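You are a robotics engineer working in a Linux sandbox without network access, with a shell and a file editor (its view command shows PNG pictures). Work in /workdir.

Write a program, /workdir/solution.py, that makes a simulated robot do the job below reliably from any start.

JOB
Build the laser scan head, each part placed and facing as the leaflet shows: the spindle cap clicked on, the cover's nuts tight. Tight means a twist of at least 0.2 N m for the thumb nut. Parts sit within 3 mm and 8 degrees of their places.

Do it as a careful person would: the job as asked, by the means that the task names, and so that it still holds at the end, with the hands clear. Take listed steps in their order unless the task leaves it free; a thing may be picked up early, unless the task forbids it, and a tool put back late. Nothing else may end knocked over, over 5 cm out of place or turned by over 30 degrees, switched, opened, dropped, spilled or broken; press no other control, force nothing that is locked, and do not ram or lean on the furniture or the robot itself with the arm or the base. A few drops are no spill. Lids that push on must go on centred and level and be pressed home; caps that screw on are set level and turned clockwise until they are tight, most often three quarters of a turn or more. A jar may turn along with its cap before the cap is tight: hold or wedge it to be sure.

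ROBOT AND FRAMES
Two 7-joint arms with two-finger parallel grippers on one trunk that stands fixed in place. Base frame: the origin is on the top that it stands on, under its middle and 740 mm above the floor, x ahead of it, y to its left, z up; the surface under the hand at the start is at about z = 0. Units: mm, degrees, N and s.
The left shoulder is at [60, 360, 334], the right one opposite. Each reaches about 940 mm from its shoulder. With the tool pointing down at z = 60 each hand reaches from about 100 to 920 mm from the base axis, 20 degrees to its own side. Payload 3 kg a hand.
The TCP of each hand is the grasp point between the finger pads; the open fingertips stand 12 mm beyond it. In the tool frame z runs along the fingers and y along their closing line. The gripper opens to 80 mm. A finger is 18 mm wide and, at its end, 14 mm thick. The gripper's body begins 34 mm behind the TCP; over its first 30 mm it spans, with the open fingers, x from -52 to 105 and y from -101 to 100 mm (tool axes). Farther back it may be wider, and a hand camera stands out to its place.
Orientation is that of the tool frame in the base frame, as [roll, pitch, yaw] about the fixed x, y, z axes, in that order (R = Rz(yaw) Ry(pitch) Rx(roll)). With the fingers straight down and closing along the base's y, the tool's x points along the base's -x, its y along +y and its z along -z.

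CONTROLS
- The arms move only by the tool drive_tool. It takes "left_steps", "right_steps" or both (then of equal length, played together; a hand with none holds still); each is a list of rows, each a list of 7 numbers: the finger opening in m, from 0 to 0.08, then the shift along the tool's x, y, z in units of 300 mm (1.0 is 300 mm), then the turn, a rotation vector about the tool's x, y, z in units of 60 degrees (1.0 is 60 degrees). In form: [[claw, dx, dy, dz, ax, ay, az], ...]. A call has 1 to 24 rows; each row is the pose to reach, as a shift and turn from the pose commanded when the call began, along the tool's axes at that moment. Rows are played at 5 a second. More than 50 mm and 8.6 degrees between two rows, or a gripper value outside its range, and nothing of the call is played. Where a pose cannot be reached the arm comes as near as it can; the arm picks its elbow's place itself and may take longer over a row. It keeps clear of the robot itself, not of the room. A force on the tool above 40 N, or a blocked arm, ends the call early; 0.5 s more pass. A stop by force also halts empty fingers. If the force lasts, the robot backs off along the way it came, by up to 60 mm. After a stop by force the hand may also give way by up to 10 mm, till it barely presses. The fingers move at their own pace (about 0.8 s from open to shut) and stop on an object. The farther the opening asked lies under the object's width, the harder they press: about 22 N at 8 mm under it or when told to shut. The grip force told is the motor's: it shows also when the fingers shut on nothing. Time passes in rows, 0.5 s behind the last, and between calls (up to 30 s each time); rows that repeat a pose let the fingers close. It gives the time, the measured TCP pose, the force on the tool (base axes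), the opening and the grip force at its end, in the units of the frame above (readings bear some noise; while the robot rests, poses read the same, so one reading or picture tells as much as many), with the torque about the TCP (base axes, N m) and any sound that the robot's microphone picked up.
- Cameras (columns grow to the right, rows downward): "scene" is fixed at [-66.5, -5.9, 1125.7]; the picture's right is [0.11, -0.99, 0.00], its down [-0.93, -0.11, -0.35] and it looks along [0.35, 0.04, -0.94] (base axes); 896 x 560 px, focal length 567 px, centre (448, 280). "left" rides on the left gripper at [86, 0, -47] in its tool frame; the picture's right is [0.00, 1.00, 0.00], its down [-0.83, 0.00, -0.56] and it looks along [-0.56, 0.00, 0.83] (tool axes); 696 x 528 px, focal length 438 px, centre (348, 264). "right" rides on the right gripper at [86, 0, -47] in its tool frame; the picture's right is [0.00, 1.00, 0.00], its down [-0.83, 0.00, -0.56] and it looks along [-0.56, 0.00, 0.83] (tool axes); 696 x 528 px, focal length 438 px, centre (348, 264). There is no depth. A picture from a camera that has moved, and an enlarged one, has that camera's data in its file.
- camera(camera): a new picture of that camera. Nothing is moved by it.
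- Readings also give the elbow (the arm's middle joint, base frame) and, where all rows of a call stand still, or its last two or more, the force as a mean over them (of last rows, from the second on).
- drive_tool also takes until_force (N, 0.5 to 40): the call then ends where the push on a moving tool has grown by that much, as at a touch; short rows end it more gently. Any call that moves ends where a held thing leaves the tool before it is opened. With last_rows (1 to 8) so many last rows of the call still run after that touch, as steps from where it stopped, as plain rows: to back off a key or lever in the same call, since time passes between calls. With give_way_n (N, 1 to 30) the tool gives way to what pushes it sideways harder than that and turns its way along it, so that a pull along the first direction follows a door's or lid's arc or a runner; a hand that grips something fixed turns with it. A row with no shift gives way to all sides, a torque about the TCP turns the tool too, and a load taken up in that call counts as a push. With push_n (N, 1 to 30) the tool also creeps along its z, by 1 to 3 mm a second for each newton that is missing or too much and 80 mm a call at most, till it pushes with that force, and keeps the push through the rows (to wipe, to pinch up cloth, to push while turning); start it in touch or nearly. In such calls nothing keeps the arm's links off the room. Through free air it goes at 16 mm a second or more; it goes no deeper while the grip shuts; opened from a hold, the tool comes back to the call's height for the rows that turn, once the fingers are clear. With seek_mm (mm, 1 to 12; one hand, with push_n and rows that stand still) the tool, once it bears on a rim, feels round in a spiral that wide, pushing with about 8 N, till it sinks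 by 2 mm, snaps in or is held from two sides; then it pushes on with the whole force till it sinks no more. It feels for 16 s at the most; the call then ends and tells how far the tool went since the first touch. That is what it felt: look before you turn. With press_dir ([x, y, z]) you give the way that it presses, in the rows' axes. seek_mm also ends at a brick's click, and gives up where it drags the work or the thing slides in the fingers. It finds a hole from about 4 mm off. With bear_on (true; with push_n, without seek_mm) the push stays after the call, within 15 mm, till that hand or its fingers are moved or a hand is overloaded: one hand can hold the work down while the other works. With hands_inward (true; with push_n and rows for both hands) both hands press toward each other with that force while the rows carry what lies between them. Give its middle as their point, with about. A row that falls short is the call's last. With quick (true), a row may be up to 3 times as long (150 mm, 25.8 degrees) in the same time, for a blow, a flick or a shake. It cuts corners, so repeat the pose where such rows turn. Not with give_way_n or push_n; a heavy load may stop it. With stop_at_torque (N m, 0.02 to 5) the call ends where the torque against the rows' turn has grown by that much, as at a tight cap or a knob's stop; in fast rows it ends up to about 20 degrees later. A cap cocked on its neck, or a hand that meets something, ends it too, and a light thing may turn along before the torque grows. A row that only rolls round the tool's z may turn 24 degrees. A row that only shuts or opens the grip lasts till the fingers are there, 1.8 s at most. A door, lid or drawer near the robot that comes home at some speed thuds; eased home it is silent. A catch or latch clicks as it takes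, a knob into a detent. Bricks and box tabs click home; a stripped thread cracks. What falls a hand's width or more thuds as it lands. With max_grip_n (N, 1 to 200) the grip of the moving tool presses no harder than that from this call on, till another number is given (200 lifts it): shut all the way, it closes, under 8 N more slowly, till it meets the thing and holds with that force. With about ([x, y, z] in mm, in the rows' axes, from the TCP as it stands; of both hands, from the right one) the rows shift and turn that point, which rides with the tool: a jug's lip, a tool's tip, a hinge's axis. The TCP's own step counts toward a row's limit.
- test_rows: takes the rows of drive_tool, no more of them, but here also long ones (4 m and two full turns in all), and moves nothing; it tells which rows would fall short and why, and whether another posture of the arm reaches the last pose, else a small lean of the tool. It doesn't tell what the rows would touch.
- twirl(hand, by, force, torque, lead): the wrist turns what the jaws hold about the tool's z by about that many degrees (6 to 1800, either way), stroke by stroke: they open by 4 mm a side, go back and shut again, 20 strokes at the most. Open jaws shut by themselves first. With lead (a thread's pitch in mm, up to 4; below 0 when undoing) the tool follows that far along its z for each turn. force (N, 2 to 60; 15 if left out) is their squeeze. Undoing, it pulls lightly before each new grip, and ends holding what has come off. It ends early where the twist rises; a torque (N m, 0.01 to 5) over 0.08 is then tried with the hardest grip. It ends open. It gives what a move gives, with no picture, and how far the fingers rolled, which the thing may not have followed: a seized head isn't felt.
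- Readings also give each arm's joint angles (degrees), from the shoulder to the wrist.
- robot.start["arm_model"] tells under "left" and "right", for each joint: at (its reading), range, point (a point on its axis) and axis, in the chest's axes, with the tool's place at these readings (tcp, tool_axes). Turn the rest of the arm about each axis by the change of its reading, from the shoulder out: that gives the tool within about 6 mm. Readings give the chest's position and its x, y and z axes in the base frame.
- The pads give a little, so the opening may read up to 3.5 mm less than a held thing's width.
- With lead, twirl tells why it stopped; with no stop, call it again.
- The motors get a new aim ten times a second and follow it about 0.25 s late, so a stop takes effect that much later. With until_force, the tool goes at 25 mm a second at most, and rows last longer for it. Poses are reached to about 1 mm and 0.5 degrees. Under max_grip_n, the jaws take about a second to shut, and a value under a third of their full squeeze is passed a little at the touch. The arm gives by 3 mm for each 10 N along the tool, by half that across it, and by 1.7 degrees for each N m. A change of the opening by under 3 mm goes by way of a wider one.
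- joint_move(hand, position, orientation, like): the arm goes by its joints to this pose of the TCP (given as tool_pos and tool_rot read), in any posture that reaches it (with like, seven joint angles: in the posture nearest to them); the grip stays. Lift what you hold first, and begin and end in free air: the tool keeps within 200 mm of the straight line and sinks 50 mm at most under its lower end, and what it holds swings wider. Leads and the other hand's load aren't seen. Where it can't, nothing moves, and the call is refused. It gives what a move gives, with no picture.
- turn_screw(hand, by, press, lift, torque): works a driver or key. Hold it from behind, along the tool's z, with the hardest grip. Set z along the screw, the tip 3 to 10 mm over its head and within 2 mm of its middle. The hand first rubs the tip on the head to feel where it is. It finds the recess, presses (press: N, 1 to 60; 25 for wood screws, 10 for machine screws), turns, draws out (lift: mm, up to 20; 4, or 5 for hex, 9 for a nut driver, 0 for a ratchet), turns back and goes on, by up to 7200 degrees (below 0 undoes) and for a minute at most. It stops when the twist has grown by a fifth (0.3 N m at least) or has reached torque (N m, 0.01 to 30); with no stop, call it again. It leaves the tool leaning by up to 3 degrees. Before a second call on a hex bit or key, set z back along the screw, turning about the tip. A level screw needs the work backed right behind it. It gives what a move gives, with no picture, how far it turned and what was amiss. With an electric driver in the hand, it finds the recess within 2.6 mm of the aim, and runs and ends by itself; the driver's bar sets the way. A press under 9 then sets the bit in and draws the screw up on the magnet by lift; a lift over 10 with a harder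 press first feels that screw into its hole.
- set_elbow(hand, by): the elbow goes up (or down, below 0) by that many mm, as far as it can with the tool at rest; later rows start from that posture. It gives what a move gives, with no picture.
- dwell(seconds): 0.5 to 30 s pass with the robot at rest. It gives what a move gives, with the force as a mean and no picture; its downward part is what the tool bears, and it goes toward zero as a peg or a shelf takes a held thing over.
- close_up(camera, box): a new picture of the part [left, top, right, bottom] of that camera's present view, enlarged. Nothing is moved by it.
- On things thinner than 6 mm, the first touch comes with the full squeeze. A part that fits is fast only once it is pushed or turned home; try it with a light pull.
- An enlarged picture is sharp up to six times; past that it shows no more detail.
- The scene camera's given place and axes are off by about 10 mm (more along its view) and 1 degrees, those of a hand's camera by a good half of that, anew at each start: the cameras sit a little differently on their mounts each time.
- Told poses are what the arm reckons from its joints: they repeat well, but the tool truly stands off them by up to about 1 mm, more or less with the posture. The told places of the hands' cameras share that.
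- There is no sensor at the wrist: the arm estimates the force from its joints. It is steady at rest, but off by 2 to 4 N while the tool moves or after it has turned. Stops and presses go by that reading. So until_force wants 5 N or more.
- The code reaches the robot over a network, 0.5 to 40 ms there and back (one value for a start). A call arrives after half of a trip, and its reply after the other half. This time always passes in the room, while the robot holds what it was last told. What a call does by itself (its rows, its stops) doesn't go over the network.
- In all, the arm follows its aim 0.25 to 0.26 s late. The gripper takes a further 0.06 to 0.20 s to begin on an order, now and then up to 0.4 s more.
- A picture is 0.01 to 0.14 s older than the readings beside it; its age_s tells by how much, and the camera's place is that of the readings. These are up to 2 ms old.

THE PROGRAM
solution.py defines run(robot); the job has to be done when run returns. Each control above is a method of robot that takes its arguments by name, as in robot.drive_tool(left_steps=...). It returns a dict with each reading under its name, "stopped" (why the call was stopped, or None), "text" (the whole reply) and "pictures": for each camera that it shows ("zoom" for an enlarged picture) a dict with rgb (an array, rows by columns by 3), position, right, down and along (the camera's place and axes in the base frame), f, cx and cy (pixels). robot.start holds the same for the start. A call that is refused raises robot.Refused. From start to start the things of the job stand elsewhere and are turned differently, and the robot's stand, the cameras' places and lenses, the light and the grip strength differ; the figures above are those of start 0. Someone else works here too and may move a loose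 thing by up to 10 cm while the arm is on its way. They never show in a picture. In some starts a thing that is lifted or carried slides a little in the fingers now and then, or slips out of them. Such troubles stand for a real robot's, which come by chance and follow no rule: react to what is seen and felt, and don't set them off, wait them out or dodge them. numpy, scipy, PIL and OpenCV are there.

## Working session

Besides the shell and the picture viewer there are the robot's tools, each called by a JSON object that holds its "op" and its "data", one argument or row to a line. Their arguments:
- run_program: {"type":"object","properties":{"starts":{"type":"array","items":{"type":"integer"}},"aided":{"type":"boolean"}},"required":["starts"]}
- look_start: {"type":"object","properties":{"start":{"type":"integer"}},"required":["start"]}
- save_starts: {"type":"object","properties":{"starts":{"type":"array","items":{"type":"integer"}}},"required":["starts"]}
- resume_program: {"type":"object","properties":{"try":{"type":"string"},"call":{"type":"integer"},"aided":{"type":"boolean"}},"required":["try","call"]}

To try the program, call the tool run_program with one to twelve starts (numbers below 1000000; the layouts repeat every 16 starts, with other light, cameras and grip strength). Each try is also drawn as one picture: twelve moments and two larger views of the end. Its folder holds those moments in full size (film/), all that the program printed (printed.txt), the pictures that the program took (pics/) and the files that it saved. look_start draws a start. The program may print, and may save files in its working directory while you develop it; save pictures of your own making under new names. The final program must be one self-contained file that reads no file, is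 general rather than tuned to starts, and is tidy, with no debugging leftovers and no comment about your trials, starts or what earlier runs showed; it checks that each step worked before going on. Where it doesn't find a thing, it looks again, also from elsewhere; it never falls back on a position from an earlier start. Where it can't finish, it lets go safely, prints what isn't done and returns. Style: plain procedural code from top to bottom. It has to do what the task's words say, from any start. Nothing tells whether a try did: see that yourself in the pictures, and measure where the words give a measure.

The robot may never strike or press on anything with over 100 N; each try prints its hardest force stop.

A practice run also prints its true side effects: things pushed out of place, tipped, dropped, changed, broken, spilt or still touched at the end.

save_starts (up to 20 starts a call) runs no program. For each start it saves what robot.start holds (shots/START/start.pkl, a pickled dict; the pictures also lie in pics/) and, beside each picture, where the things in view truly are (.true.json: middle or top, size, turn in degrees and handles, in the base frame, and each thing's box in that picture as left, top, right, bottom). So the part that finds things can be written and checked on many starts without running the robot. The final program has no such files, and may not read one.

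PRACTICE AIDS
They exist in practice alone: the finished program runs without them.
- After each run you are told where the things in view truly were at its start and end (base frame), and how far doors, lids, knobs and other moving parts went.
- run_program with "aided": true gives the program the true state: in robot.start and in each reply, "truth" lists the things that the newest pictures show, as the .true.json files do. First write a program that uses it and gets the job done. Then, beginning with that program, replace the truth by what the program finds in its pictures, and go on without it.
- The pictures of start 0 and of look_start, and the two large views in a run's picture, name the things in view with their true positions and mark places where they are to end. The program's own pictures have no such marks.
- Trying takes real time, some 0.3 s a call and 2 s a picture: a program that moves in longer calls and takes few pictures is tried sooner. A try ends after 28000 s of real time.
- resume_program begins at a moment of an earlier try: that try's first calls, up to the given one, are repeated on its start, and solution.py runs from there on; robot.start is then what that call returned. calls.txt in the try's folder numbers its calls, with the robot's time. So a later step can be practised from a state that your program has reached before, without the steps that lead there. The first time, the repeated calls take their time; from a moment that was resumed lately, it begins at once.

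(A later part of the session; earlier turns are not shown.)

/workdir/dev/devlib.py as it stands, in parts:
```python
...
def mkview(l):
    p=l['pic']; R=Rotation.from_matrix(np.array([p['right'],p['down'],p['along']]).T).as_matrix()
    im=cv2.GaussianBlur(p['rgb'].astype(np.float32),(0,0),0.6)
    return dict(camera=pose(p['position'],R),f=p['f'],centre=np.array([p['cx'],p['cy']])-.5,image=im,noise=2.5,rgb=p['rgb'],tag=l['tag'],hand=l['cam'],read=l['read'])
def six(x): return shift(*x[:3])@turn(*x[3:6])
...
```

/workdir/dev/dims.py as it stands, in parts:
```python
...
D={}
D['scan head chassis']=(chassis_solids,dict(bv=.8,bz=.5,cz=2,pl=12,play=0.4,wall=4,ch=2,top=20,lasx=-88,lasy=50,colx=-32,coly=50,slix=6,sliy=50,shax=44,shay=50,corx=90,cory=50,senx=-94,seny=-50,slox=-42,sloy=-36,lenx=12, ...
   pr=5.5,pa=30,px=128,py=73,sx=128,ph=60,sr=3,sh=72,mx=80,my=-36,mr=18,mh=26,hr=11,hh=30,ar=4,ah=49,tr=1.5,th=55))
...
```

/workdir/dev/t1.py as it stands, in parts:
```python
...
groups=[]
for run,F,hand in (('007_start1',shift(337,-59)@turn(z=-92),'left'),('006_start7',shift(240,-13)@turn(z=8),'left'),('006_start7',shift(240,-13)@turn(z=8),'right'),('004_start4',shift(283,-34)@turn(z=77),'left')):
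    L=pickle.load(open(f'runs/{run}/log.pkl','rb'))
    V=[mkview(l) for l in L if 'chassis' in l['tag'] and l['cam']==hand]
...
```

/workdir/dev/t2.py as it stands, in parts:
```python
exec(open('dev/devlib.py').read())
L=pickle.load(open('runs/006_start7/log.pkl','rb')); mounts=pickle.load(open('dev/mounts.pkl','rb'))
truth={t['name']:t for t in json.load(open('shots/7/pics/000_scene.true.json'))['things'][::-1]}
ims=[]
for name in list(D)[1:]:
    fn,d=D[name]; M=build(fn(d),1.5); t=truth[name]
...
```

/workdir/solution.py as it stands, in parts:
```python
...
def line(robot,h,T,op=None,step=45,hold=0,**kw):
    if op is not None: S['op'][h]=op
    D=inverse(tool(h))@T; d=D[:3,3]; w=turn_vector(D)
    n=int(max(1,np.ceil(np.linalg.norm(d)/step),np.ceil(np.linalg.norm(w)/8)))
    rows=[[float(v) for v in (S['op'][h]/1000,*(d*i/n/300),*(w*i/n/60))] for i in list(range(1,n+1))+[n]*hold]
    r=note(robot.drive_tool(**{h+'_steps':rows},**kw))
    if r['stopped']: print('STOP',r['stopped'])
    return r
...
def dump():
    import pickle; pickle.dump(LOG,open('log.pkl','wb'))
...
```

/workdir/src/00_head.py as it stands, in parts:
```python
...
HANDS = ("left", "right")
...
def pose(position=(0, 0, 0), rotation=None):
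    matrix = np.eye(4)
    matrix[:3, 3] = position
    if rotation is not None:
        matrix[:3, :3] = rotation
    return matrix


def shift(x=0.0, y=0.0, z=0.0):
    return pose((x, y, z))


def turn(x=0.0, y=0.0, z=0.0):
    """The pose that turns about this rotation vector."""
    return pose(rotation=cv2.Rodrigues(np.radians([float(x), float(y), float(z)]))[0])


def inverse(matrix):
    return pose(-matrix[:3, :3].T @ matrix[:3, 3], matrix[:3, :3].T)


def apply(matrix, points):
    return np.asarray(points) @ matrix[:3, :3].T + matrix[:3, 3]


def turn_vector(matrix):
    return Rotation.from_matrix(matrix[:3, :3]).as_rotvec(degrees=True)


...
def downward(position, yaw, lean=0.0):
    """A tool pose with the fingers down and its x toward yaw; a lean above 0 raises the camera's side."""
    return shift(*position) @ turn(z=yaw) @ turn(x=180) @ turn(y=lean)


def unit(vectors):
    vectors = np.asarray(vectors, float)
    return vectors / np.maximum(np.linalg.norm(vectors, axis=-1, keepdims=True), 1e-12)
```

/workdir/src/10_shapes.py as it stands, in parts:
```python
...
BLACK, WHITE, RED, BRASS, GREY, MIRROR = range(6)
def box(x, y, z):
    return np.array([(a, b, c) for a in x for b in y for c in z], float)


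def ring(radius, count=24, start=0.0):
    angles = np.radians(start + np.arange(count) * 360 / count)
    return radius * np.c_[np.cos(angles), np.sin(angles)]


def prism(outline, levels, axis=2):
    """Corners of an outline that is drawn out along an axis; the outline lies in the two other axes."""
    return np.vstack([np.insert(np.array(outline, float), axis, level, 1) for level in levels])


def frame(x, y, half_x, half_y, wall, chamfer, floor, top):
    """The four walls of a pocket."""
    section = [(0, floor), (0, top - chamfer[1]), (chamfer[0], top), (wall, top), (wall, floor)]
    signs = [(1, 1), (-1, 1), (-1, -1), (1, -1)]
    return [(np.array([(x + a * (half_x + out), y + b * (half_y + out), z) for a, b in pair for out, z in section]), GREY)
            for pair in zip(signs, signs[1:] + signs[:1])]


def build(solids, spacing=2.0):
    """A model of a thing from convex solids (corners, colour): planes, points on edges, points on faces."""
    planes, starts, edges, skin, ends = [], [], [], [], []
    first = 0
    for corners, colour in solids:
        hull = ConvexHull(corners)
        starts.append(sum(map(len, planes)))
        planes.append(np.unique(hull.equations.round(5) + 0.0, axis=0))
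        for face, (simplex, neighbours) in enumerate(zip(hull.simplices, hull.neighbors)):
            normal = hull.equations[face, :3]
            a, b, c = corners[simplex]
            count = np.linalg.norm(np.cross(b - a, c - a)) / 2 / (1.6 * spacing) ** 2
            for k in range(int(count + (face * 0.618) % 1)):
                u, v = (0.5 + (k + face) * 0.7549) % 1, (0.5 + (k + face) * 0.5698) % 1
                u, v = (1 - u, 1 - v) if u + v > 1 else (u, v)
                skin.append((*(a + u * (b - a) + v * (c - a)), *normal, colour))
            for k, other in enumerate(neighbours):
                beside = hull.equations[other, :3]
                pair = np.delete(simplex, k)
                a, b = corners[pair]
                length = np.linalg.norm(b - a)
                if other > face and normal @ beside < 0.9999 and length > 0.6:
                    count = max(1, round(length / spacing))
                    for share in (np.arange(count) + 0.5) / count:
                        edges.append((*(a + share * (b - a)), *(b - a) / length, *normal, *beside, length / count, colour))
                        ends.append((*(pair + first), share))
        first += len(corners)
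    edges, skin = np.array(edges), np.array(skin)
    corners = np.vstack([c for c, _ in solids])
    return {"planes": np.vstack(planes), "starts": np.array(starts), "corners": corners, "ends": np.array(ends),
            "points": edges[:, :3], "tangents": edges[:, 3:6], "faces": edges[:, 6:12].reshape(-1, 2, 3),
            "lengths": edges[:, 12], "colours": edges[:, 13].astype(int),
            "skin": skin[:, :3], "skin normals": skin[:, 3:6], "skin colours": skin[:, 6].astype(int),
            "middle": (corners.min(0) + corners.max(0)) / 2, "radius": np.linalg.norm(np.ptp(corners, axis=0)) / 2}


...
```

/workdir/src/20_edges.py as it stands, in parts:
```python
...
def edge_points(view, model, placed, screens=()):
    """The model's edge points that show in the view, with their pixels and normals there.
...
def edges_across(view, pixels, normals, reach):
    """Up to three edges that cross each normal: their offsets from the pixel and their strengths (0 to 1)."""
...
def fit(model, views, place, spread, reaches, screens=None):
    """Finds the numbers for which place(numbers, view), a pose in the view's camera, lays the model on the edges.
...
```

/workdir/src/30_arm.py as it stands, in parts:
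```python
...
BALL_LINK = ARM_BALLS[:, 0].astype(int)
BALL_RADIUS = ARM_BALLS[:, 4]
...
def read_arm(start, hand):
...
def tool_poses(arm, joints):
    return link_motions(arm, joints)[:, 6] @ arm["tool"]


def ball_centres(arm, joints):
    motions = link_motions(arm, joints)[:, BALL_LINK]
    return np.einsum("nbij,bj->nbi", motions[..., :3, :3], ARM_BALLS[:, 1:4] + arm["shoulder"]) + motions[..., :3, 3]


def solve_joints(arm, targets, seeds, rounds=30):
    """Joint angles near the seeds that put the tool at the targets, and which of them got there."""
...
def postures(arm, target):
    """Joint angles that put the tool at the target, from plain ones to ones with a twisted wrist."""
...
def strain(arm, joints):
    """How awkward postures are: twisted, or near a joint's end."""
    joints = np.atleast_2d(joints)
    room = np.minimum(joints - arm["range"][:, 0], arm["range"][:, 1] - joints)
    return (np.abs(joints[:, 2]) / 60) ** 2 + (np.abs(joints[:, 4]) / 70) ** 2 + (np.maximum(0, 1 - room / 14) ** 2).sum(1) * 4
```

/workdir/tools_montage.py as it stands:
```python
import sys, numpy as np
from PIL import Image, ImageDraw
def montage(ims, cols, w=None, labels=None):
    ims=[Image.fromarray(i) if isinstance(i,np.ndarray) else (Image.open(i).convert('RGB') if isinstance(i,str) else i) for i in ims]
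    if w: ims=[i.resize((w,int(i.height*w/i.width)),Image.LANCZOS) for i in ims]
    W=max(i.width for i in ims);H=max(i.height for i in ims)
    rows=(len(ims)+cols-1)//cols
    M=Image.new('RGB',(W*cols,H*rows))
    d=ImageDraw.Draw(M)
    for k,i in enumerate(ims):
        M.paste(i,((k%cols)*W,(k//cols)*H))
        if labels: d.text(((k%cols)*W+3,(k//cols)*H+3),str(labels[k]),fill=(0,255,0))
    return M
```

View /workdir/view/a.png

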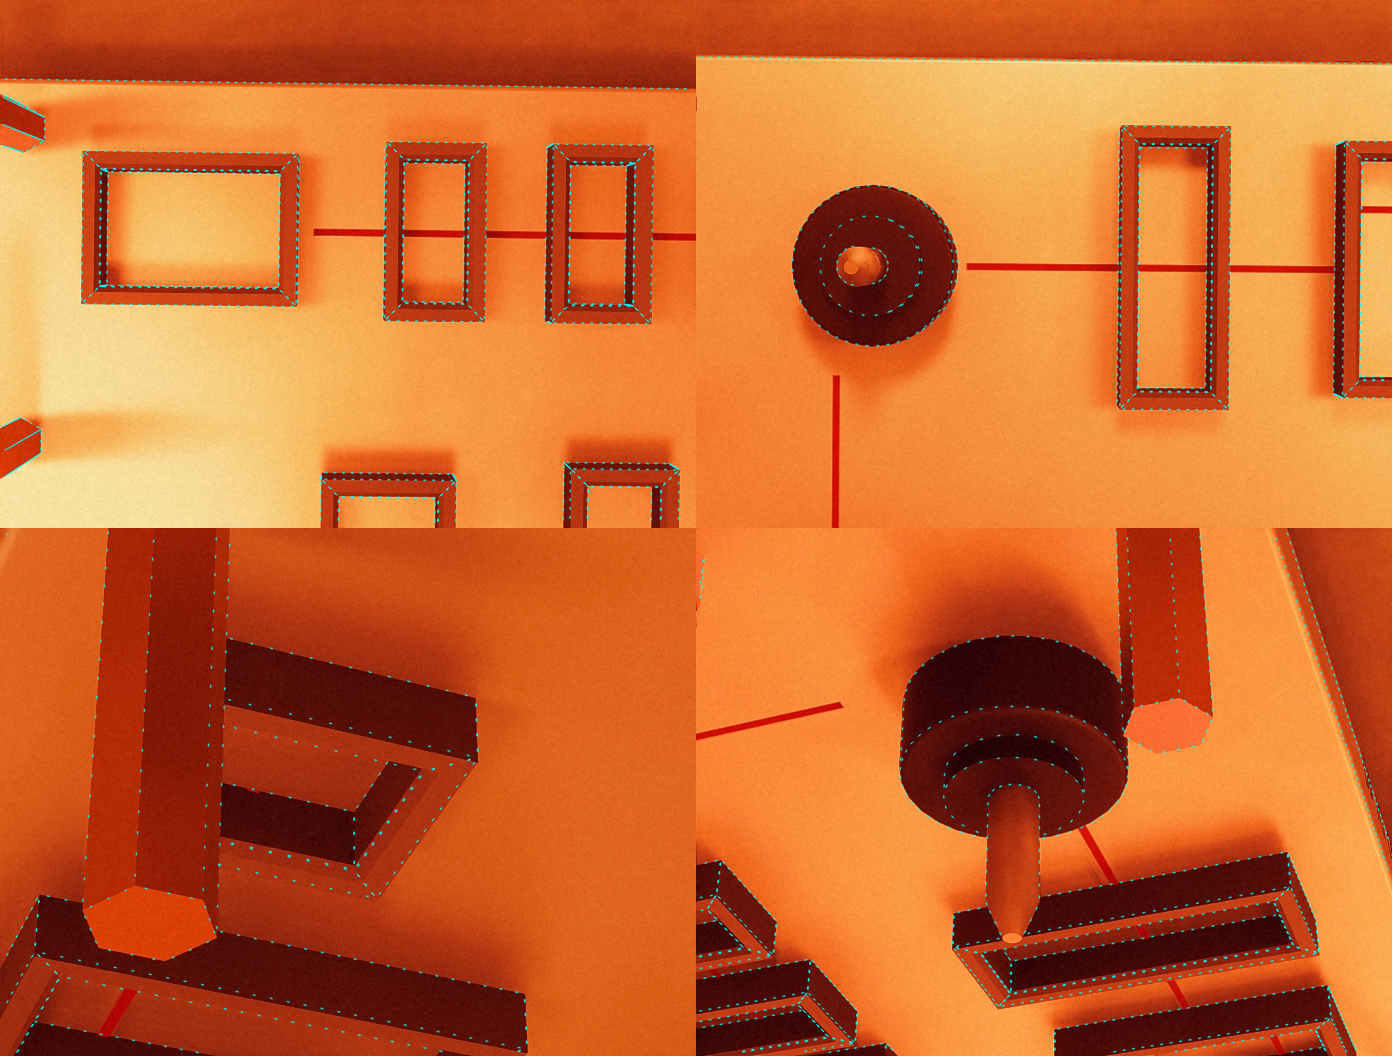

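```bash
cd /workdir
sed -i "s/\['things'\]\[::-1\]/['things']/; s/for name in list(D)\[1:\]:/for name in list(D)[-2:]:/" dev/t2.py; python3 dev/t2.py
cat > dev/t3.py <<'E'
exec(open('dev/devlib.py').read())
from scipy.optimize import least_squares
fn,d=D['scan head chassis']; d=dict(d,bv=.4,bz=1,cz=1.3,ch=1.2,sr=2.5,sh=71); M=build(fn(d),3)
mounts=pickle.load(open('dev/mounts.pkl','rb'))
for k,(run,F0,hand) in enumerate((('007_start1',shift(337,-59)@turn(z=-92),'left'),('006_start7',shift(240,-13)@turn(z=8),'left'),('006_start7',shift(240,-13)@turn(z=8),'right'),('004_start4',shift(283,-34)@turn(z=77),'left'))):
    L=pickle.load(open(f'runs/{run}/log.pkl','rb'))
    V=[mkview(l) for l in L if 'chassis' in l['tag'] and l['cam']==hand and l['pic']['f']<500]
    X,F=mounts[k]; P=[];qs=[]
    for v in V:
        P0=inverse(v['camera']@X)@F
        x,q,sd=fit(M,[v],lambda x,v:P0@six(x),[4,4,4,1,1,1],[3,2,1.5,1,.7,.5,.5]); P.append(P0@six(x)); qs.append(q)
    def res(x,w=1):
        out=[]
        for v,p in zip(V,P):
            E=inverse(F0@six(x[6:12]))@v['camera']@six(x[:6])@p
            out.append(np.r_[E[:3,3],turn_vector(E)*4])
        return np.r_[np.concatenate(out),x[:6]*[.05,.05,.05,.5,.5,.5],x[8]*.2,x[9:11]*10]
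    s=least_squares(res,np.zeros(12)); print(run,hand,s.x,np.array(qs)); r=res(s.x)[:6*len(V)].reshape(-1,6); r[:,3:]/=4; print(r.std(0), abs(r).max(0))
    # distortion check: radial residual against radius
    rr=[];ee=[]
    for v,p in zip(V,P):
        sh,px,n=edge_points(v,M,p); o,st=edges_across(v,px,n,1.5); ok=st[:,0]>.7; c=px-v['centre']; rad=np.linalg.norm(c,axis=1); cs=(unit(c)*n).sum(1); ok&=abs(cs)>.7
        rr+=list(rad[ok]); ee+=list((o[:,0]/cs)[ok])
    rr=np.array(rr);ee=np.array(ee); print('radial',np.array([np.median(ee[(rr>a)&(rr<a+50)]) if ((rr>a)&(rr<a+50)).sum()>20 else np.nan for a in range(0,400,50)]))
E
python3 dev/t3.py
```

```text
[ 0.82 -1.33  0.72 -0.95] 0.51
thumb nut b=5.87 h=17.80 c=9.49 hr=3.31 rms px 0.43
[ 0.06  0.28 -0.76 -1.82] 0.43
clear cover l=38.84 w=7.14 t=5.87? h=22.32? r=7.25 hr=3.78 rms px 0.43
007_start1 left [ 5.55  2.19 -0.8  -0.07  0.7  -0.42 -1.33  0.65  1.94  0.04  0.06 -0.44] [0.83 0.83 0.85 0.82 0.81 0.8  0.78 0.82 0.76 0.81 0.85]
[0.13 0.16 0.36 0.06 0.06 0.02] [0.22 0.32 0.9  0.12 0.13 0.04]
radial [-0.09 -0.01 -0.04  0.06  0.02  0.15 -0.25 -0.22]
006_start7 left [-2.51  1.52  1.58  0.05 -0.01 -0.06  0.88  0.9   2.38  0.03  0.01  0.15] [0.84 0.83 0.83 0.83 0.87 0.86]
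[0.14 0.19 0.16 0.08 0.07 0.06] [0.23 0.31 0.27 0.12 0.14 0.09]
radial [ 0.06  0.04 -0.06 -0.   -0.09 -0.27   nan   nan]
006_start7 right [ 6.35 -5.12 -1.78  0.48 -0.06 -0.18  0.5   1.14  0.09  0.03  0.02  0.55] [0.79 0.78 0.78 0.81]
[0.25 0.29 0.15 0.15 0.1  0.04] [0.4  0.46 0.24 0.29 0.15 0.07]
radial [-0.03 -0.12 -0.1  -0.06 -0.03   nan   nan   nan]
004_start4 left [-3.92  0.09 -5.93  0.21 -0.28  0.39 -0.36  0.58  2.34 -0.04  0.   -0.01] [0.84 0.83 0.82 0.83 0.83 0.82 0.81 0.8  0.79 0.79 0.83]
[0.27 0.19 0.3  0.06 0.07 0.05] [0.47 0.38 0.55 0.13 0.17 0.08]
radial [ 0.1   0.   -0.01  0.07 -0.    0.18   nan   nan]
```

View /workdir/view/a.png

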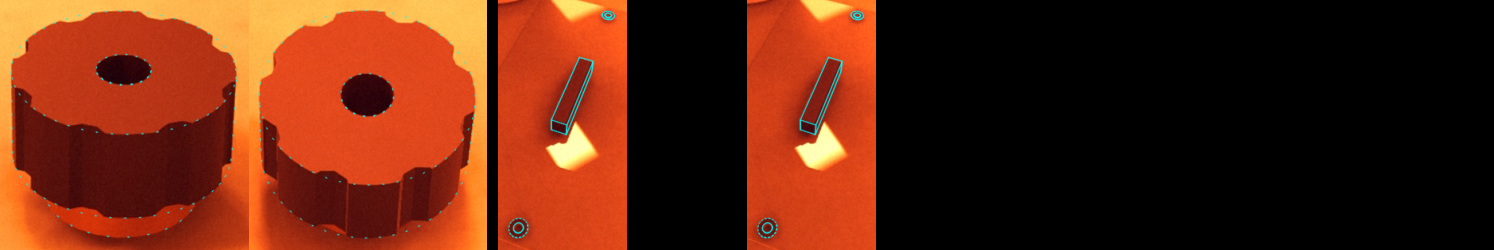

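```bash
cd /workdir
python3 - <<'E'
s=open('src/10_shapes.py').read()
a=s.index('def frame('); b=s.index('def build(')
s=s[:a]+s[b:]
s=s.replace('    planes, starts, edges, skin, ends = [], [], [], [], []\n    first = 0\n','    planes, starts, edges, skin = [], [], [], []\n').replace('                        ends.append((*(pair + first), share))\n','').replace('        first += len(corners)\n','').replace(' "ends": np.array(ends),','')
s=s.replace("                pair = np.delete(simplex, k)\n                a, b = corners[pair]\n","                a, b = corners[np.delete(simplex, k)]\n")
open('src/10_shapes.py','w').write(s)
E
cat > src/15_things.py <<'E'
# ---------------------------------------------------------------- the things of the job

PLATE_TOP, RIM_TOP, HUB_TOP, SPINDLE_TOP, POST_TOP, STUD_TOP = 14, 22, 32, 57, 62, 72
POLYGON_HEIGHT, COVER_THICKNESS, STUD_X = 14, 4, 128
SPINDLE = (80, -36)

# Middle of each pocket on the chassis and half the footprint of its part. Parts face along the chassis' x.
POCKETS = {"laser module": (-88, 50, 20, 13), "corner mirror": (90, 50, 13, 13), "collimator lens": (-32, 50, 7, 16),
           "slit plate": (6, 50, 7, 16), "beam shaper": (44, 50, 7, 16), "scan lens": (12, -36, 8, 28),
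           "sloped mirror": (-42, -36, 11, 25), "beam sensor": (-94, -50, 9, 11)}


def block(half_x, half_y, height):
    return box((-half_x, half_x), (-half_y, half_y), (1, height))


def pocket_walls(x, y, half_x, half_y):
    section = [(0.4, PLATE_TOP), (0.4, RIM_TOP - 1.3), (1.6, RIM_TOP), (4.4, RIM_TOP), (4.4, PLATE_TOP)]
    signs = [(1, 1), (-1, 1), (-1, -1), (1, -1)]
    return [(np.array([(x + a * (half_x + out), y + b * (half_y + out), z) for a, b in pair for out, z in section]), GREY)
            for pair in zip(signs, signs[1:] + signs[:1])]


def chassis_solids():
    solids = [(box((-139.7, 139.7), (-84.7, 84.7), (2.8, PLATE_TOP)), WHITE)]
    for pocket in POCKETS.values():
        solids += pocket_walls(*pocket)
    for x in (-STUD_X, STUD_X):
        solids += [(prism(ring(5.5, 6, 30) + (x, y), (PLATE_TOP, POST_TOP)), BRASS) for y in (-73, 0, 73)]
        solids.append((np.vstack([prism(ring(2.9, 12) + (x, 0), (POST_TOP, STUD_TOP - 1.5)),
                                  prism(ring(2, 12) + (x, 0), (STUD_TOP,))]), WHITE))
    return solids + [(prism(ring(17.9) + SPINDLE, (PLATE_TOP, 27.8)), BLACK),
                     (prism(ring(11) + SPINDLE, (27.8, HUB_TOP)), BLACK),
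                     (np.vstack([prism(ring(4, 12) + SPINDLE, (HUB_TOP, 51)), prism(ring(1.5, 12) + SPINDLE, (SPINDLE_TOP,))]), WHITE)]


def part_solids():
    arch = [(-16, 1), (16, 1)] + [(16 * np.cos(a), 25 + 16 * np.sin(a)) for a in np.linspace(0, np.pi, 13)]
    lens = [(side * (8 - 5 * y * y), 28 * y) for side in (-1, 1) for y in np.linspace(-1, 1, 11)]
    slope = [(x + out, 25 - x + out) for x in (-9.2, 9.2) for out in (0, 0.6)]
    return {
        "laser module": [(block(20, 13, 37), BLACK), (prism(ring(8) + (0, 25), (20, 29.6), 0), BRASS),
                         (prism([(-10, 15.7), (10, 15.7), (0, 33.7)], (-13.1, -13), 1), WHITE)]
        + [(box((x - 0.9, x + 0.9), (-13, 13), (37, 41)), BLACK) for x in -17 + 6.6 * np.arange(6)],
        "corner mirror": [(block(13, 13, 12), WHITE), (prism([(13, 13), (-13, 13), (13, -13)], (12, 40)), BLACK),
                          (apply(turn(z=45), box((-0.8, 0), (-15, 15), (13, 37))), MIRROR)],
        "collimator lens": [(prism(arch, (-7, 7), 0), BLACK), (prism(ring(11.1) + (0, 25), (-7.1, 7.1), 0), WHITE)],
        "slit plate": [(block(7, 16, 42), WHITE), (box((-7.1, 7.1), (-8.1, 8.1), (23.3, 26.6)), BLACK)],
        "beam shaper": [(block(7, 16, 36), RED), (box((-7.3, 7.3), (-11, 11), (20.1, 30.2)), WHITE)],
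        "polygon mirror": [(prism(ring(27, 6, 30), (0, POLYGON_HEIGHT)), MIRROR),
                           (prism(ring(4.35, 16), (-0.1, POLYGON_HEIGHT + 0.1)), BLACK)],
        "spindle cap": [(prism(ring(10), (0, 14)), RED), (prism(ring(4.3, 16), (-0.1, 0)), BLACK)],
        "scan lens": [(block(8, 28, 14), RED), (prism(lens, (14, 35)), WHITE)],
        "sloped mirror": [(prism([(-11, 1), (11, 1), (11, 14), (-11, 36)], (-25, 25), 1), BLACK),
                          (prism(slope, (-23, 23), 1), MIRROR)],
        "beam sensor": [(block(9, 11, 32), WHITE), (prism(ring(6) + (0, 24), (9, 14.6), 0), BLACK)],
        "clear cover": [(box((-39.3, 39.3), (-7.3, 7.3), (COVER_THICKNESS, 23.5)), BLACK)]
        + [(prism(ring(radius, 16) + (x, 0), (COVER_THICKNESS - 0.1, COVER_THICKNESS + lift)), colour)
           for x in (-STUD_X, STUD_X) for radius, lift, colour in ((7.3, 0, BLACK), (3.8, 0.1, MIRROR))],
        "thumb nut": [(prism(ring(13.3), (6, 18)), BLACK), (prism(ring(9.5), (0, 6)), BRASS),
                      (prism(ring(3.3, 16), (-0.1, 18.1)), BLACK)]}


MODELS = {kind: build(solids) for kind, solids in part_solids().items()}
MODELS["chassis"] = build(chassis_solids(), 3.0)
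MODELS["leaflet"] = build([(prism([(-96, 2), (-92, 0), (42, 263), (38, 265)], (-210, 210), 0), WHITE)], 8.0)

E
cat > src/40_motion.py <<'E'
# ---------------------------------------------------------------- moving the arms

POLE_BALLS = np.array([(0, 0, 25, 55), (60, 0, 75, 34), (20, 0, 80, 38), (-60, 0, 80, 45)]
                      + [(27 - 0.22 * z, 0, z, 26) for z in range(120, 900, 40)], float)
PARKED = np.array([0, -42, 0, 122, 0, 100, 0], float)


def other(hand):
    return HANDS[1 - HANDS.index(hand)]


def call(cell, control, **arguments):
    """Calls a control of the robot and keeps its readings."""
    reply = getattr(cell["robot"], control)(**arguments)
    if "left_tool_pos" in reply:
        cell["readings"] = reply
    return reply


def tool_pose(cell, hand):
    readings = cell["readings"]
    return pose(readings[hand + "_tool_pos"], Rotation.from_euler("xyz", readings[hand + "_tool_rot"], degrees=True).as_matrix())


def joints_now(cell, hand):
    return np.array(cell["readings"][hand + "_joint angles"], float)


def grip_width(cell, hand):
    return cell["readings"][hand + "_grip_width"]


def arm_clearance(cell, hand, joints):
    """For rows of joint angles: the arm's least distance from the robot, the walls and the leaflet."""
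    arm, twin = cell["arms"][hand], cell["arms"][other(hand)]
    centres = ball_centres(arm, joints)
    outer, inner, moving = BALL_LINK >= 4, BALL_LINK <= 1, BALL_LINK >= 2
    least = (np.linalg.norm(centres[:, outer, None] - centres[:, None, inner], axis=3)
             - BALL_RADIUS[outer, None] - BALL_RADIUS[inner]).min((1, 2))
    centres, radii = centres[:, moving], BALL_RADIUS[moving]
    own = np.vstack([arm["foot"], twin["foot"], POLE_BALLS])
    beside = np.c_[ball_centres(twin, joints_now(cell, other(hand)))[0], BALL_RADIUS + 15]
    for balls in (own, beside):
        least = np.minimum(least, (np.linalg.norm(centres[:, :, None] - balls[:, :3], axis=3)
                                   - radii[:, None] - balls[:, 3]).min((1, 2)))
    for wall in cell["walls"]:
        least = np.minimum(least, (centres @ wall[:3] + wall[3] - radii).min(1))
    return np.minimum(least, (cell["leaflet space"].query(centres, distance_upper_bound=200)[0] - radii).min(1))


def way_clearance(cell, hand, joints, obstacles):
    """The same for an arm on its way, with the things on the bench and with what the hand holds."""
    arm = cell["arms"][hand]
    centres, radii = ball_centres(arm, joints)[:, BALL_LINK >= 4], BALL_RADIUS[BALL_LINK >= 4]
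    least = np.minimum(arm_clearance(cell, hand, joints), (centres[..., 2] - radii).min(1))
    least = np.minimum(least, (obstacles.query(centres, distance_upper_bound=150)[0] - radii).min(1))
    if cell["held"][hand]:
        name, hold = cell["held"][hand]
        tools = tool_poses(arm, joints)
        load = apply(hold, outline_points(name))
        load = np.einsum("nij,pj->npi", tools[:, :3, :3], load) + tools[:, None, :3, 3]
        least = np.minimum(least, np.minimum(load_clearance(cell, hand, load, joints), load[..., 2].min(1)))
        least = np.minimum(least, obstacles.query(load, distance_upper_bound=100)[0].min(1))
    return least


def load_clearance(cell, hand, load, joints):
    """The least distance of each row of a load's points from the robot, the walls and the leaflet."""
    arm, twin = cell["arms"][hand], cell["arms"][other(hand)]
    inner = BALL_LINK <= 1
    least = (np.linalg.norm(load[:, :, None] - ball_centres(arm, joints)[:, None, inner], axis=3) - BALL_RADIUS[inner]).min((1, 2))
    balls = np.vstack([arm["foot"], twin["foot"], POLE_BALLS, np.c_[ball_centres(twin, joints_now(cell, other(hand)))[0], BALL_RADIUS]])
    least = np.minimum(least, (np.linalg.norm(load[:, :, None] - balls[:, :3], axis=3) - balls[:, 3]).min((1, 2)))
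    for wall in cell["walls"]:
        least = np.minimum(least, (load @ wall[:3] + wall[3]).min(1))
    return np.minimum(least, cell["leaflet space"].query(load, distance_upper_bound=100)[0].min(1))


def way_is_free(cell, hand, start, end, obstacles):
    """Whether the joints can run evenly from start to end; near its ends the way may be as tight as they are."""
    count = int(np.abs(end - start)[:6].max() / 2 + abs(end - start)[6] / 5) + 3
    clearance = way_clearance(cell, hand, np.linspace(start, end, count), obstacles)
    steps = np.arange(count)
    wanted = np.minimum(18, np.minimum(clearance[0] + np.maximum(steps - 6, 0), clearance[-1] + np.maximum(steps[::-1] - 6, 0)) - 3)
    return bool((clearance >= wanted).all())


def ways(cell, hand, goal):
    """Free ways to the goal posture as lists of postures, the most direct first."""
    arm, start = cell["arms"][hand], joints_now(cell, hand)
    obstacles = cKDTree(obstacle_points(cell))
    verdicts = {}

    def free(a, b):
        key = (a.tobytes(), b.tobytes())
        if key not in verdicts:
            verdicts[key] = way_is_free(cell, hand, a, b, obstacles)
        return verdicts[key]

    def aside(joints):
        tool = tool_poses(arm, joints)[0]
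        outward = unit([*(tool[:2, 3] - arm["shoulder"][:2]), 0])
        moves = [(0, 0, 50), (0, 0, 130), 70 * outward + (0, 0, 30), 150 * outward + (0, 0, 80), (0, 0, 130) - 90 * outward]
        found, reached = solve_joints(arm, np.array([shift(*move) @ tool for move in moves]), np.tile(joints, (len(moves), 1)))
        return list(found[reached])

    middle = (start + goal) / 2
    hubs = [np.array([first, second, 0, fourth, 0, 180 + second - fourth, roll])
            for first in (middle[0], 25) for second, fourth in ((-12, 138), (-30, 130)) for roll in (middle[6], start[6], goal[6])]
    leaving, arriving = [[]] + [[j] for j in aside(start)], [[]] + [[j] for j in aside(goal)]
    options = [[start, *a, *hub, *b, goal] for a in leaving for b in arriving for hub in [[]] + [[h] for h in hubs]]
    options.sort(key=lambda way: (np.abs(np.diff(way, axis=0)) * (1, 1, 1, 1, 0.6, 0.6, 0.3)).max(1).sum() + 25 * len(way))
    return (way for way in options if all(free(a, b) for a, b in zip(way, way[1:])))


def short_legs(arm, start, end):
    """Splits an even run of the joints into legs on each of which the tool keeps near a straight line."""
    path = tool_poses(arm, np.linspace(start, end, 13))[:, :3, 3]
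    bow = np.linalg.norm(path - np.linspace(path[0], path[-1], 13), axis=1).max()
    if bow < 90 and path[:, 2].min() > min(path[0, 2], path[-1, 2]) - 25:
        return [end]
    return short_legs(arm, start, (start + end) / 2) + short_legs(arm, (start + end) / 2, end)


def travel(cell, hand, goal, target=None):
    """Takes the arm to a posture by its joints. Tells whether it got there without a stop."""
    arm = cell["arms"][hand]
    refused = 0
    while refused < 6:
        way = next((way for k, way in enumerate(ways(cell, hand, goal)) if k >= refused), None)
        if way is None:
            return False
        legs = [leg for a, b in zip(way, way[1:]) for leg in short_legs(arm, a, b)]
        try:
            for leg in legs:
                aim = target if target is not None and leg is legs[-1] else tool_poses(arm, leg)[0]
                angles = Rotation.from_matrix(aim[:3, :3]).as_euler("xyz", degrees=True)
                if call(cell, "joint_move", hand=hand, position=aim[:3, 3].tolist(), orientation=angles.tolist(),
                        like=leg.tolist())["stopped"]:
                    return False
            return True
        except cell["robot"].Refused:
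            refused += 1
    return False


def choose_posture(cell, hand, targets, margin=12):
    """The best posture at the first target from which the tool can go on through the others: (cost, joints) or None."""
    arm = cell["arms"][hand]
    first = joints = postures(arm, targets[0])
    if not len(first):
        return None
    costs, clearance = strain(arm, joints), arm_clearance(cell, hand, joints)
    for target in targets[1:]:
        moved, reached = solve_joints(arm, target, joints)
        costs = np.maximum(costs, strain(arm, moved)) + np.where(reached, (np.abs(moved - joints).max(1) / 40) ** 2, np.inf)
        clearance, joints = np.minimum(clearance, arm_clearance(cell, hand, moved)), moved
    costs = costs + np.where(clearance > margin, (np.maximum(0, 45 - clearance) / 15) ** 2, np.inf)
    costs = costs + np.abs(first - joints_now(cell, hand)).max(1) / 600
    return (costs.min(), first[costs.argmin()]) if np.isfinite(costs.min()) else None


def reach(cell, hand, target):
    """Takes the tool to a pose in free air."""
    choice = choose_posture(cell, hand, [target])
    return choice is not None and travel(cell, hand, choice[1], target)


def park(cell, hand):
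    if np.abs(joints_now(cell, hand) - PARKED)[:4].max() > 12:
        travel(cell, hand, np.r_[PARKED[:6], np.clip(joints_now(cell, hand)[6], -120, 60)])


def rows_to(cell, hand, target, stride):
    move = inverse(tool_pose(cell, hand)) @ target
    count = int(max(np.linalg.norm(move[:3, 3]) / stride, np.linalg.norm(turn_vector(move)) / 7)) + 1
    count = min(count, 24)
    return [[cell["opening"][hand] / 1000, *(move[:3, 3] * k / count / 300).tolist(), *(turn_vector(move) * k / count / 60).tolist()]
            for k in range(1, count + 1)]


def glide(cell, hand, target, stride=25, **options):
    """Moves the tool along a straight line, by stride mm a row."""
    return call(cell, "drive_tool", **{hand + "_steps": rows_to(cell, hand, target, stride)}, **options)


def set_fingers(cell, hand, opening, **options):
    cell["opening"][hand] = float(np.clip(opening, 0, 80))
    return call(cell, "drive_tool", **{hand + "_steps": [[cell["opening"][hand] / 1000, 0, 0, 0, 0, 0, 0]]}, **options)

E
cat > src/45_views.py <<'E'
# ---------------------------------------------------------------- pictures

LENS = np.array([85.7, 0, -47.7])
SIGHT = np.array([-0.5616, 0, 0.8274])


def camera_offset(start, hand):
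    """How far the told place of a hand's camera lies off that of its tool, beyond the mount's own measure."""
    tool = pose(start[hand + "_tool_pos"], Rotation.from_euler("xyz", start[hand + "_tool_rot"], degrees=True).as_matrix())
    return np.array(start["pictures"][hand]["position"]) - apply(tool, LENS)


def make_view(cell, hand, picture):
    axes = Rotation.from_matrix(np.array([picture["right"], picture["down"], picture["along"]]).T).as_matrix()
    told = pose(np.array(picture["position"]) - cell["offsets"][hand], axes)
    image = cv2.GaussianBlur(picture["rgb"].astype(np.float32), (0, 0), 0.6)
    grain = np.median(np.linalg.norm(image[::3, 2::3][:, :200] - image[::3, :-2:3][:, :200], axis=2))
    return {"hand": hand, "told": told, "camera": told @ cell["mounts"][hand], "image": image, "f": picture["f"],
            "centre": np.array([picture["cx"], picture["cy"]]) - 0.5, "noise": 1.0 + 0.6 * grain,
            "tool": tool_pose(cell, hand), "width": grip_width(cell, hand),
            "joints": {side: joints_now(cell, side) for side in HANDS}}


def take_view(cell, hand):
    return make_view(cell, hand, call(cell, "camera", camera=hand)["pictures"][hand])


def take_sharp_view(cell, hand):
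    """A view of twice the sharpness, put together from four enlarged quarters."""
    height, width = cell["picture size"][hand]
    quarters = [[call(cell, "close_up", camera=hand, box=[x, y, x + width // 2, y + height // 2])["pictures"]["zoom"]
                 for x in (0, width // 2)] for y in (0, height // 2)]
    return make_view(cell, hand, dict(quarters[0][0], rgb=np.vstack([np.hstack([q["rgb"] for q in row]) for row in quarters])))


def looking_at(point, yaw, distance, lean=0.0):
    """The tool pose whose camera has the point in the middle of its picture."""
    tool = downward((0, 0, 0), yaw, lean)
    return shift(*(np.asarray(point) - apply(tool, LENS + distance * SIGHT))) @ tool

E
cat > dev/survey_run.py <<'E'
def obstacle_points(cell): return np.array([(x,y,60) for x in range(60,700,20) for y in range(-600,700,20)],float)
def run(robot):
    import pickle
    start=robot.start
    cell=dict(robot=robot,readings=start,arms={h:read_arm(start,h) for h in HANDS},held={h:None for h in HANDS},opening={h:80. for h in HANDS},
      offsets={h:camera_offset(start,h) for h in HANDS},mounts={h:np.eye(4) for h in HANDS},walls=[np.array([0,1,0,490.]),np.array([-1,0,0,750.])])
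    cell['picture size']={h:start['pictures'][h]['rgb'].shape[:2] for h in HANDS}
    cell['leaflet space']=cKDTree([(x,y,z) for x,z in [(480+s*130,s*270) for s in np.linspace(0,1,15)]+[(x,270) for x in range(610,780,20)] for y in range(-400,400,20)])
    rows={h+'_steps':rows_to(cell,h,shift(z=400-tool_pose(cell,h)[2,3])@tool_pose(cell,h),40) for h in HANDS}
    n=max(map(len,rows.values())); call(cell,'drive_tool',**{k:v+[v[-1]]*(n-len(v)) for k,v in rows.items()})
    out=[]; truth={}
    oc=call
    def keep(hand,T):
        ok=reach(cell,hand,T); print(hand,np.round(T[:3,3]),ok,joints_now(cell,hand),cell['readings']['t'])
        if ok:
            v=take_sharp_view(cell,hand); v['image']=np.clip(v['image']+.5,0,255).astype(np.uint8); out.append(v)
    park(cell,'left')
    keep('right',looking_at((430,-300,0),165,480,15))
    keep('right',looking_at((270,-260,0),0,480,15))
    park(cell,'right')
    keep('left',looking_at((440,0,0),180,480,15))
    keep('left',looking_at((420,380,0),180,480,15))
    keep('left',looking_at((260,380,0),0,480,15))
    keep('left',looking_at((240,40,0),-20,480,15))
    pickle.dump(dict(views=out,truth=start.get('truth'),arms=cell['arms']),open('survey.pkl','wb'))
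E
cat src/00_head.py src/10_shapes.py src/15_things.py src/20_edges.py src/30_arm.py src/40_motion.py src/45_views.py dev/survey_run.py > solution.py
```

```text
(no output)
```

{"op": "run_program", "data": {
  "starts": [8],
  "aided": true
}}

```text
start 8: the program ran to its end; ended at 24 s after 33 calls; force stops 0; side effects: none; picture: runs/008_start8/film.png
truly, at the start (base frame, mm): scan head chassis middle [291.0, 32.0, 36.0], turned 0.0 degrees; laser module middle [423.0, 174.0, 21.0], turned -40.0 degrees; collimator lens middle [322.0, 425.0, 21.0], turned -151.0 degrees; slit plate middle [409.0, 297.0, 21.0], turned 142.0 degrees; beam shaper middle [176.0, 211.0, 18.0], turned -103.0 degrees; corner mirror middle [486.0, 242.0, 20.0], turned 126.0 degrees; scan lens middle [342.0, 261.0, 18.0], turned 65.0 degrees; sloped mirror middle [350.0, 551.0, 18.0], turned -16.0 degrees; beam sensor middle [229.0, 365.0, 16.0], turned 20.0 degrees; polygon mirror middle [535.0, 379.0, 7.0], turned -81.0 degrees; spindle cap middle [158.0, 444.0, 8.0], turned 163.0 degrees; thumb nut middle [481.0, 46.0, 9.0], turned -106.0 degrees; thumb nut middle [388.0, -156.0, 9.0], turned 78.0 degrees; leaflet middle [646.0, 118.0, 133.0], turned -86.0 degrees
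truly, at the end (base frame, mm): scan head chassis middle [291.0, 32.0, 36.0], turned 0.0 degrees; laser module middle [423.0, 174.0, 21.0], turned -40.0 degrees; collimator lens middle [322.0, 425.0, 21.0], turned -151.0 degrees; slit plate middle [409.0, 297.0, 21.0], turned 142.0 degrees; beam shaper middle [176.0, 211.0, 18.0], turned -103.0 degrees; corner mirror middle [486.0, 242.0, 20.0], turned 126.0 degrees; scan lens middle [342.0, 261.0, 18.0], turned 65.0 degrees; sloped mirror middle [350.0, 551.0, 18.0], turned -16.0 degrees; beam sensor middle [229.0, 365.0, 16.0], turned 20.0 degrees; polygon mirror middle [535.0, 379.0, 7.0], turned -81.0 degrees; clear cover middle [241.0, -286.0, 12.0], turned -82.0 degrees; spindle cap middle [158.0, 444.0, 8.0], turned 163.0 degrees; thumb nut middle [481.0, 46.0, 9.0], turned -106.0 degrees; thumb nut middle [388.0, -156.0, 9.0], turned 78.0 degrees
right [ 346. -277.  385.] True [ -9.  -40.5  16.4 144.3  15.1  89.6  15.3] 4.3
right [ 357. -260.  385.] True [  -8.6  -61.1   24.5  159.3   21.6   65.4 -180.2] 9.8
left [353.  -0. 385.] True [ 47.9 -10.3  -1.3 121.   10.6  79.9  43.8] 14.1
left [333. 380. 385.] True [  2.5 -42.5  -4.7 146.6  -3.4  90.5  -0.2] 16.4
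left [347. 380. 385.] True [  -5.1  -62.7    0.3  163.4    1.8   64.3 -185.6] 21.7
left [322.  10. 385.] True [  49.1  -28.2    6.3  142.6   -6.9   53.5 -141.2] 24.1
```

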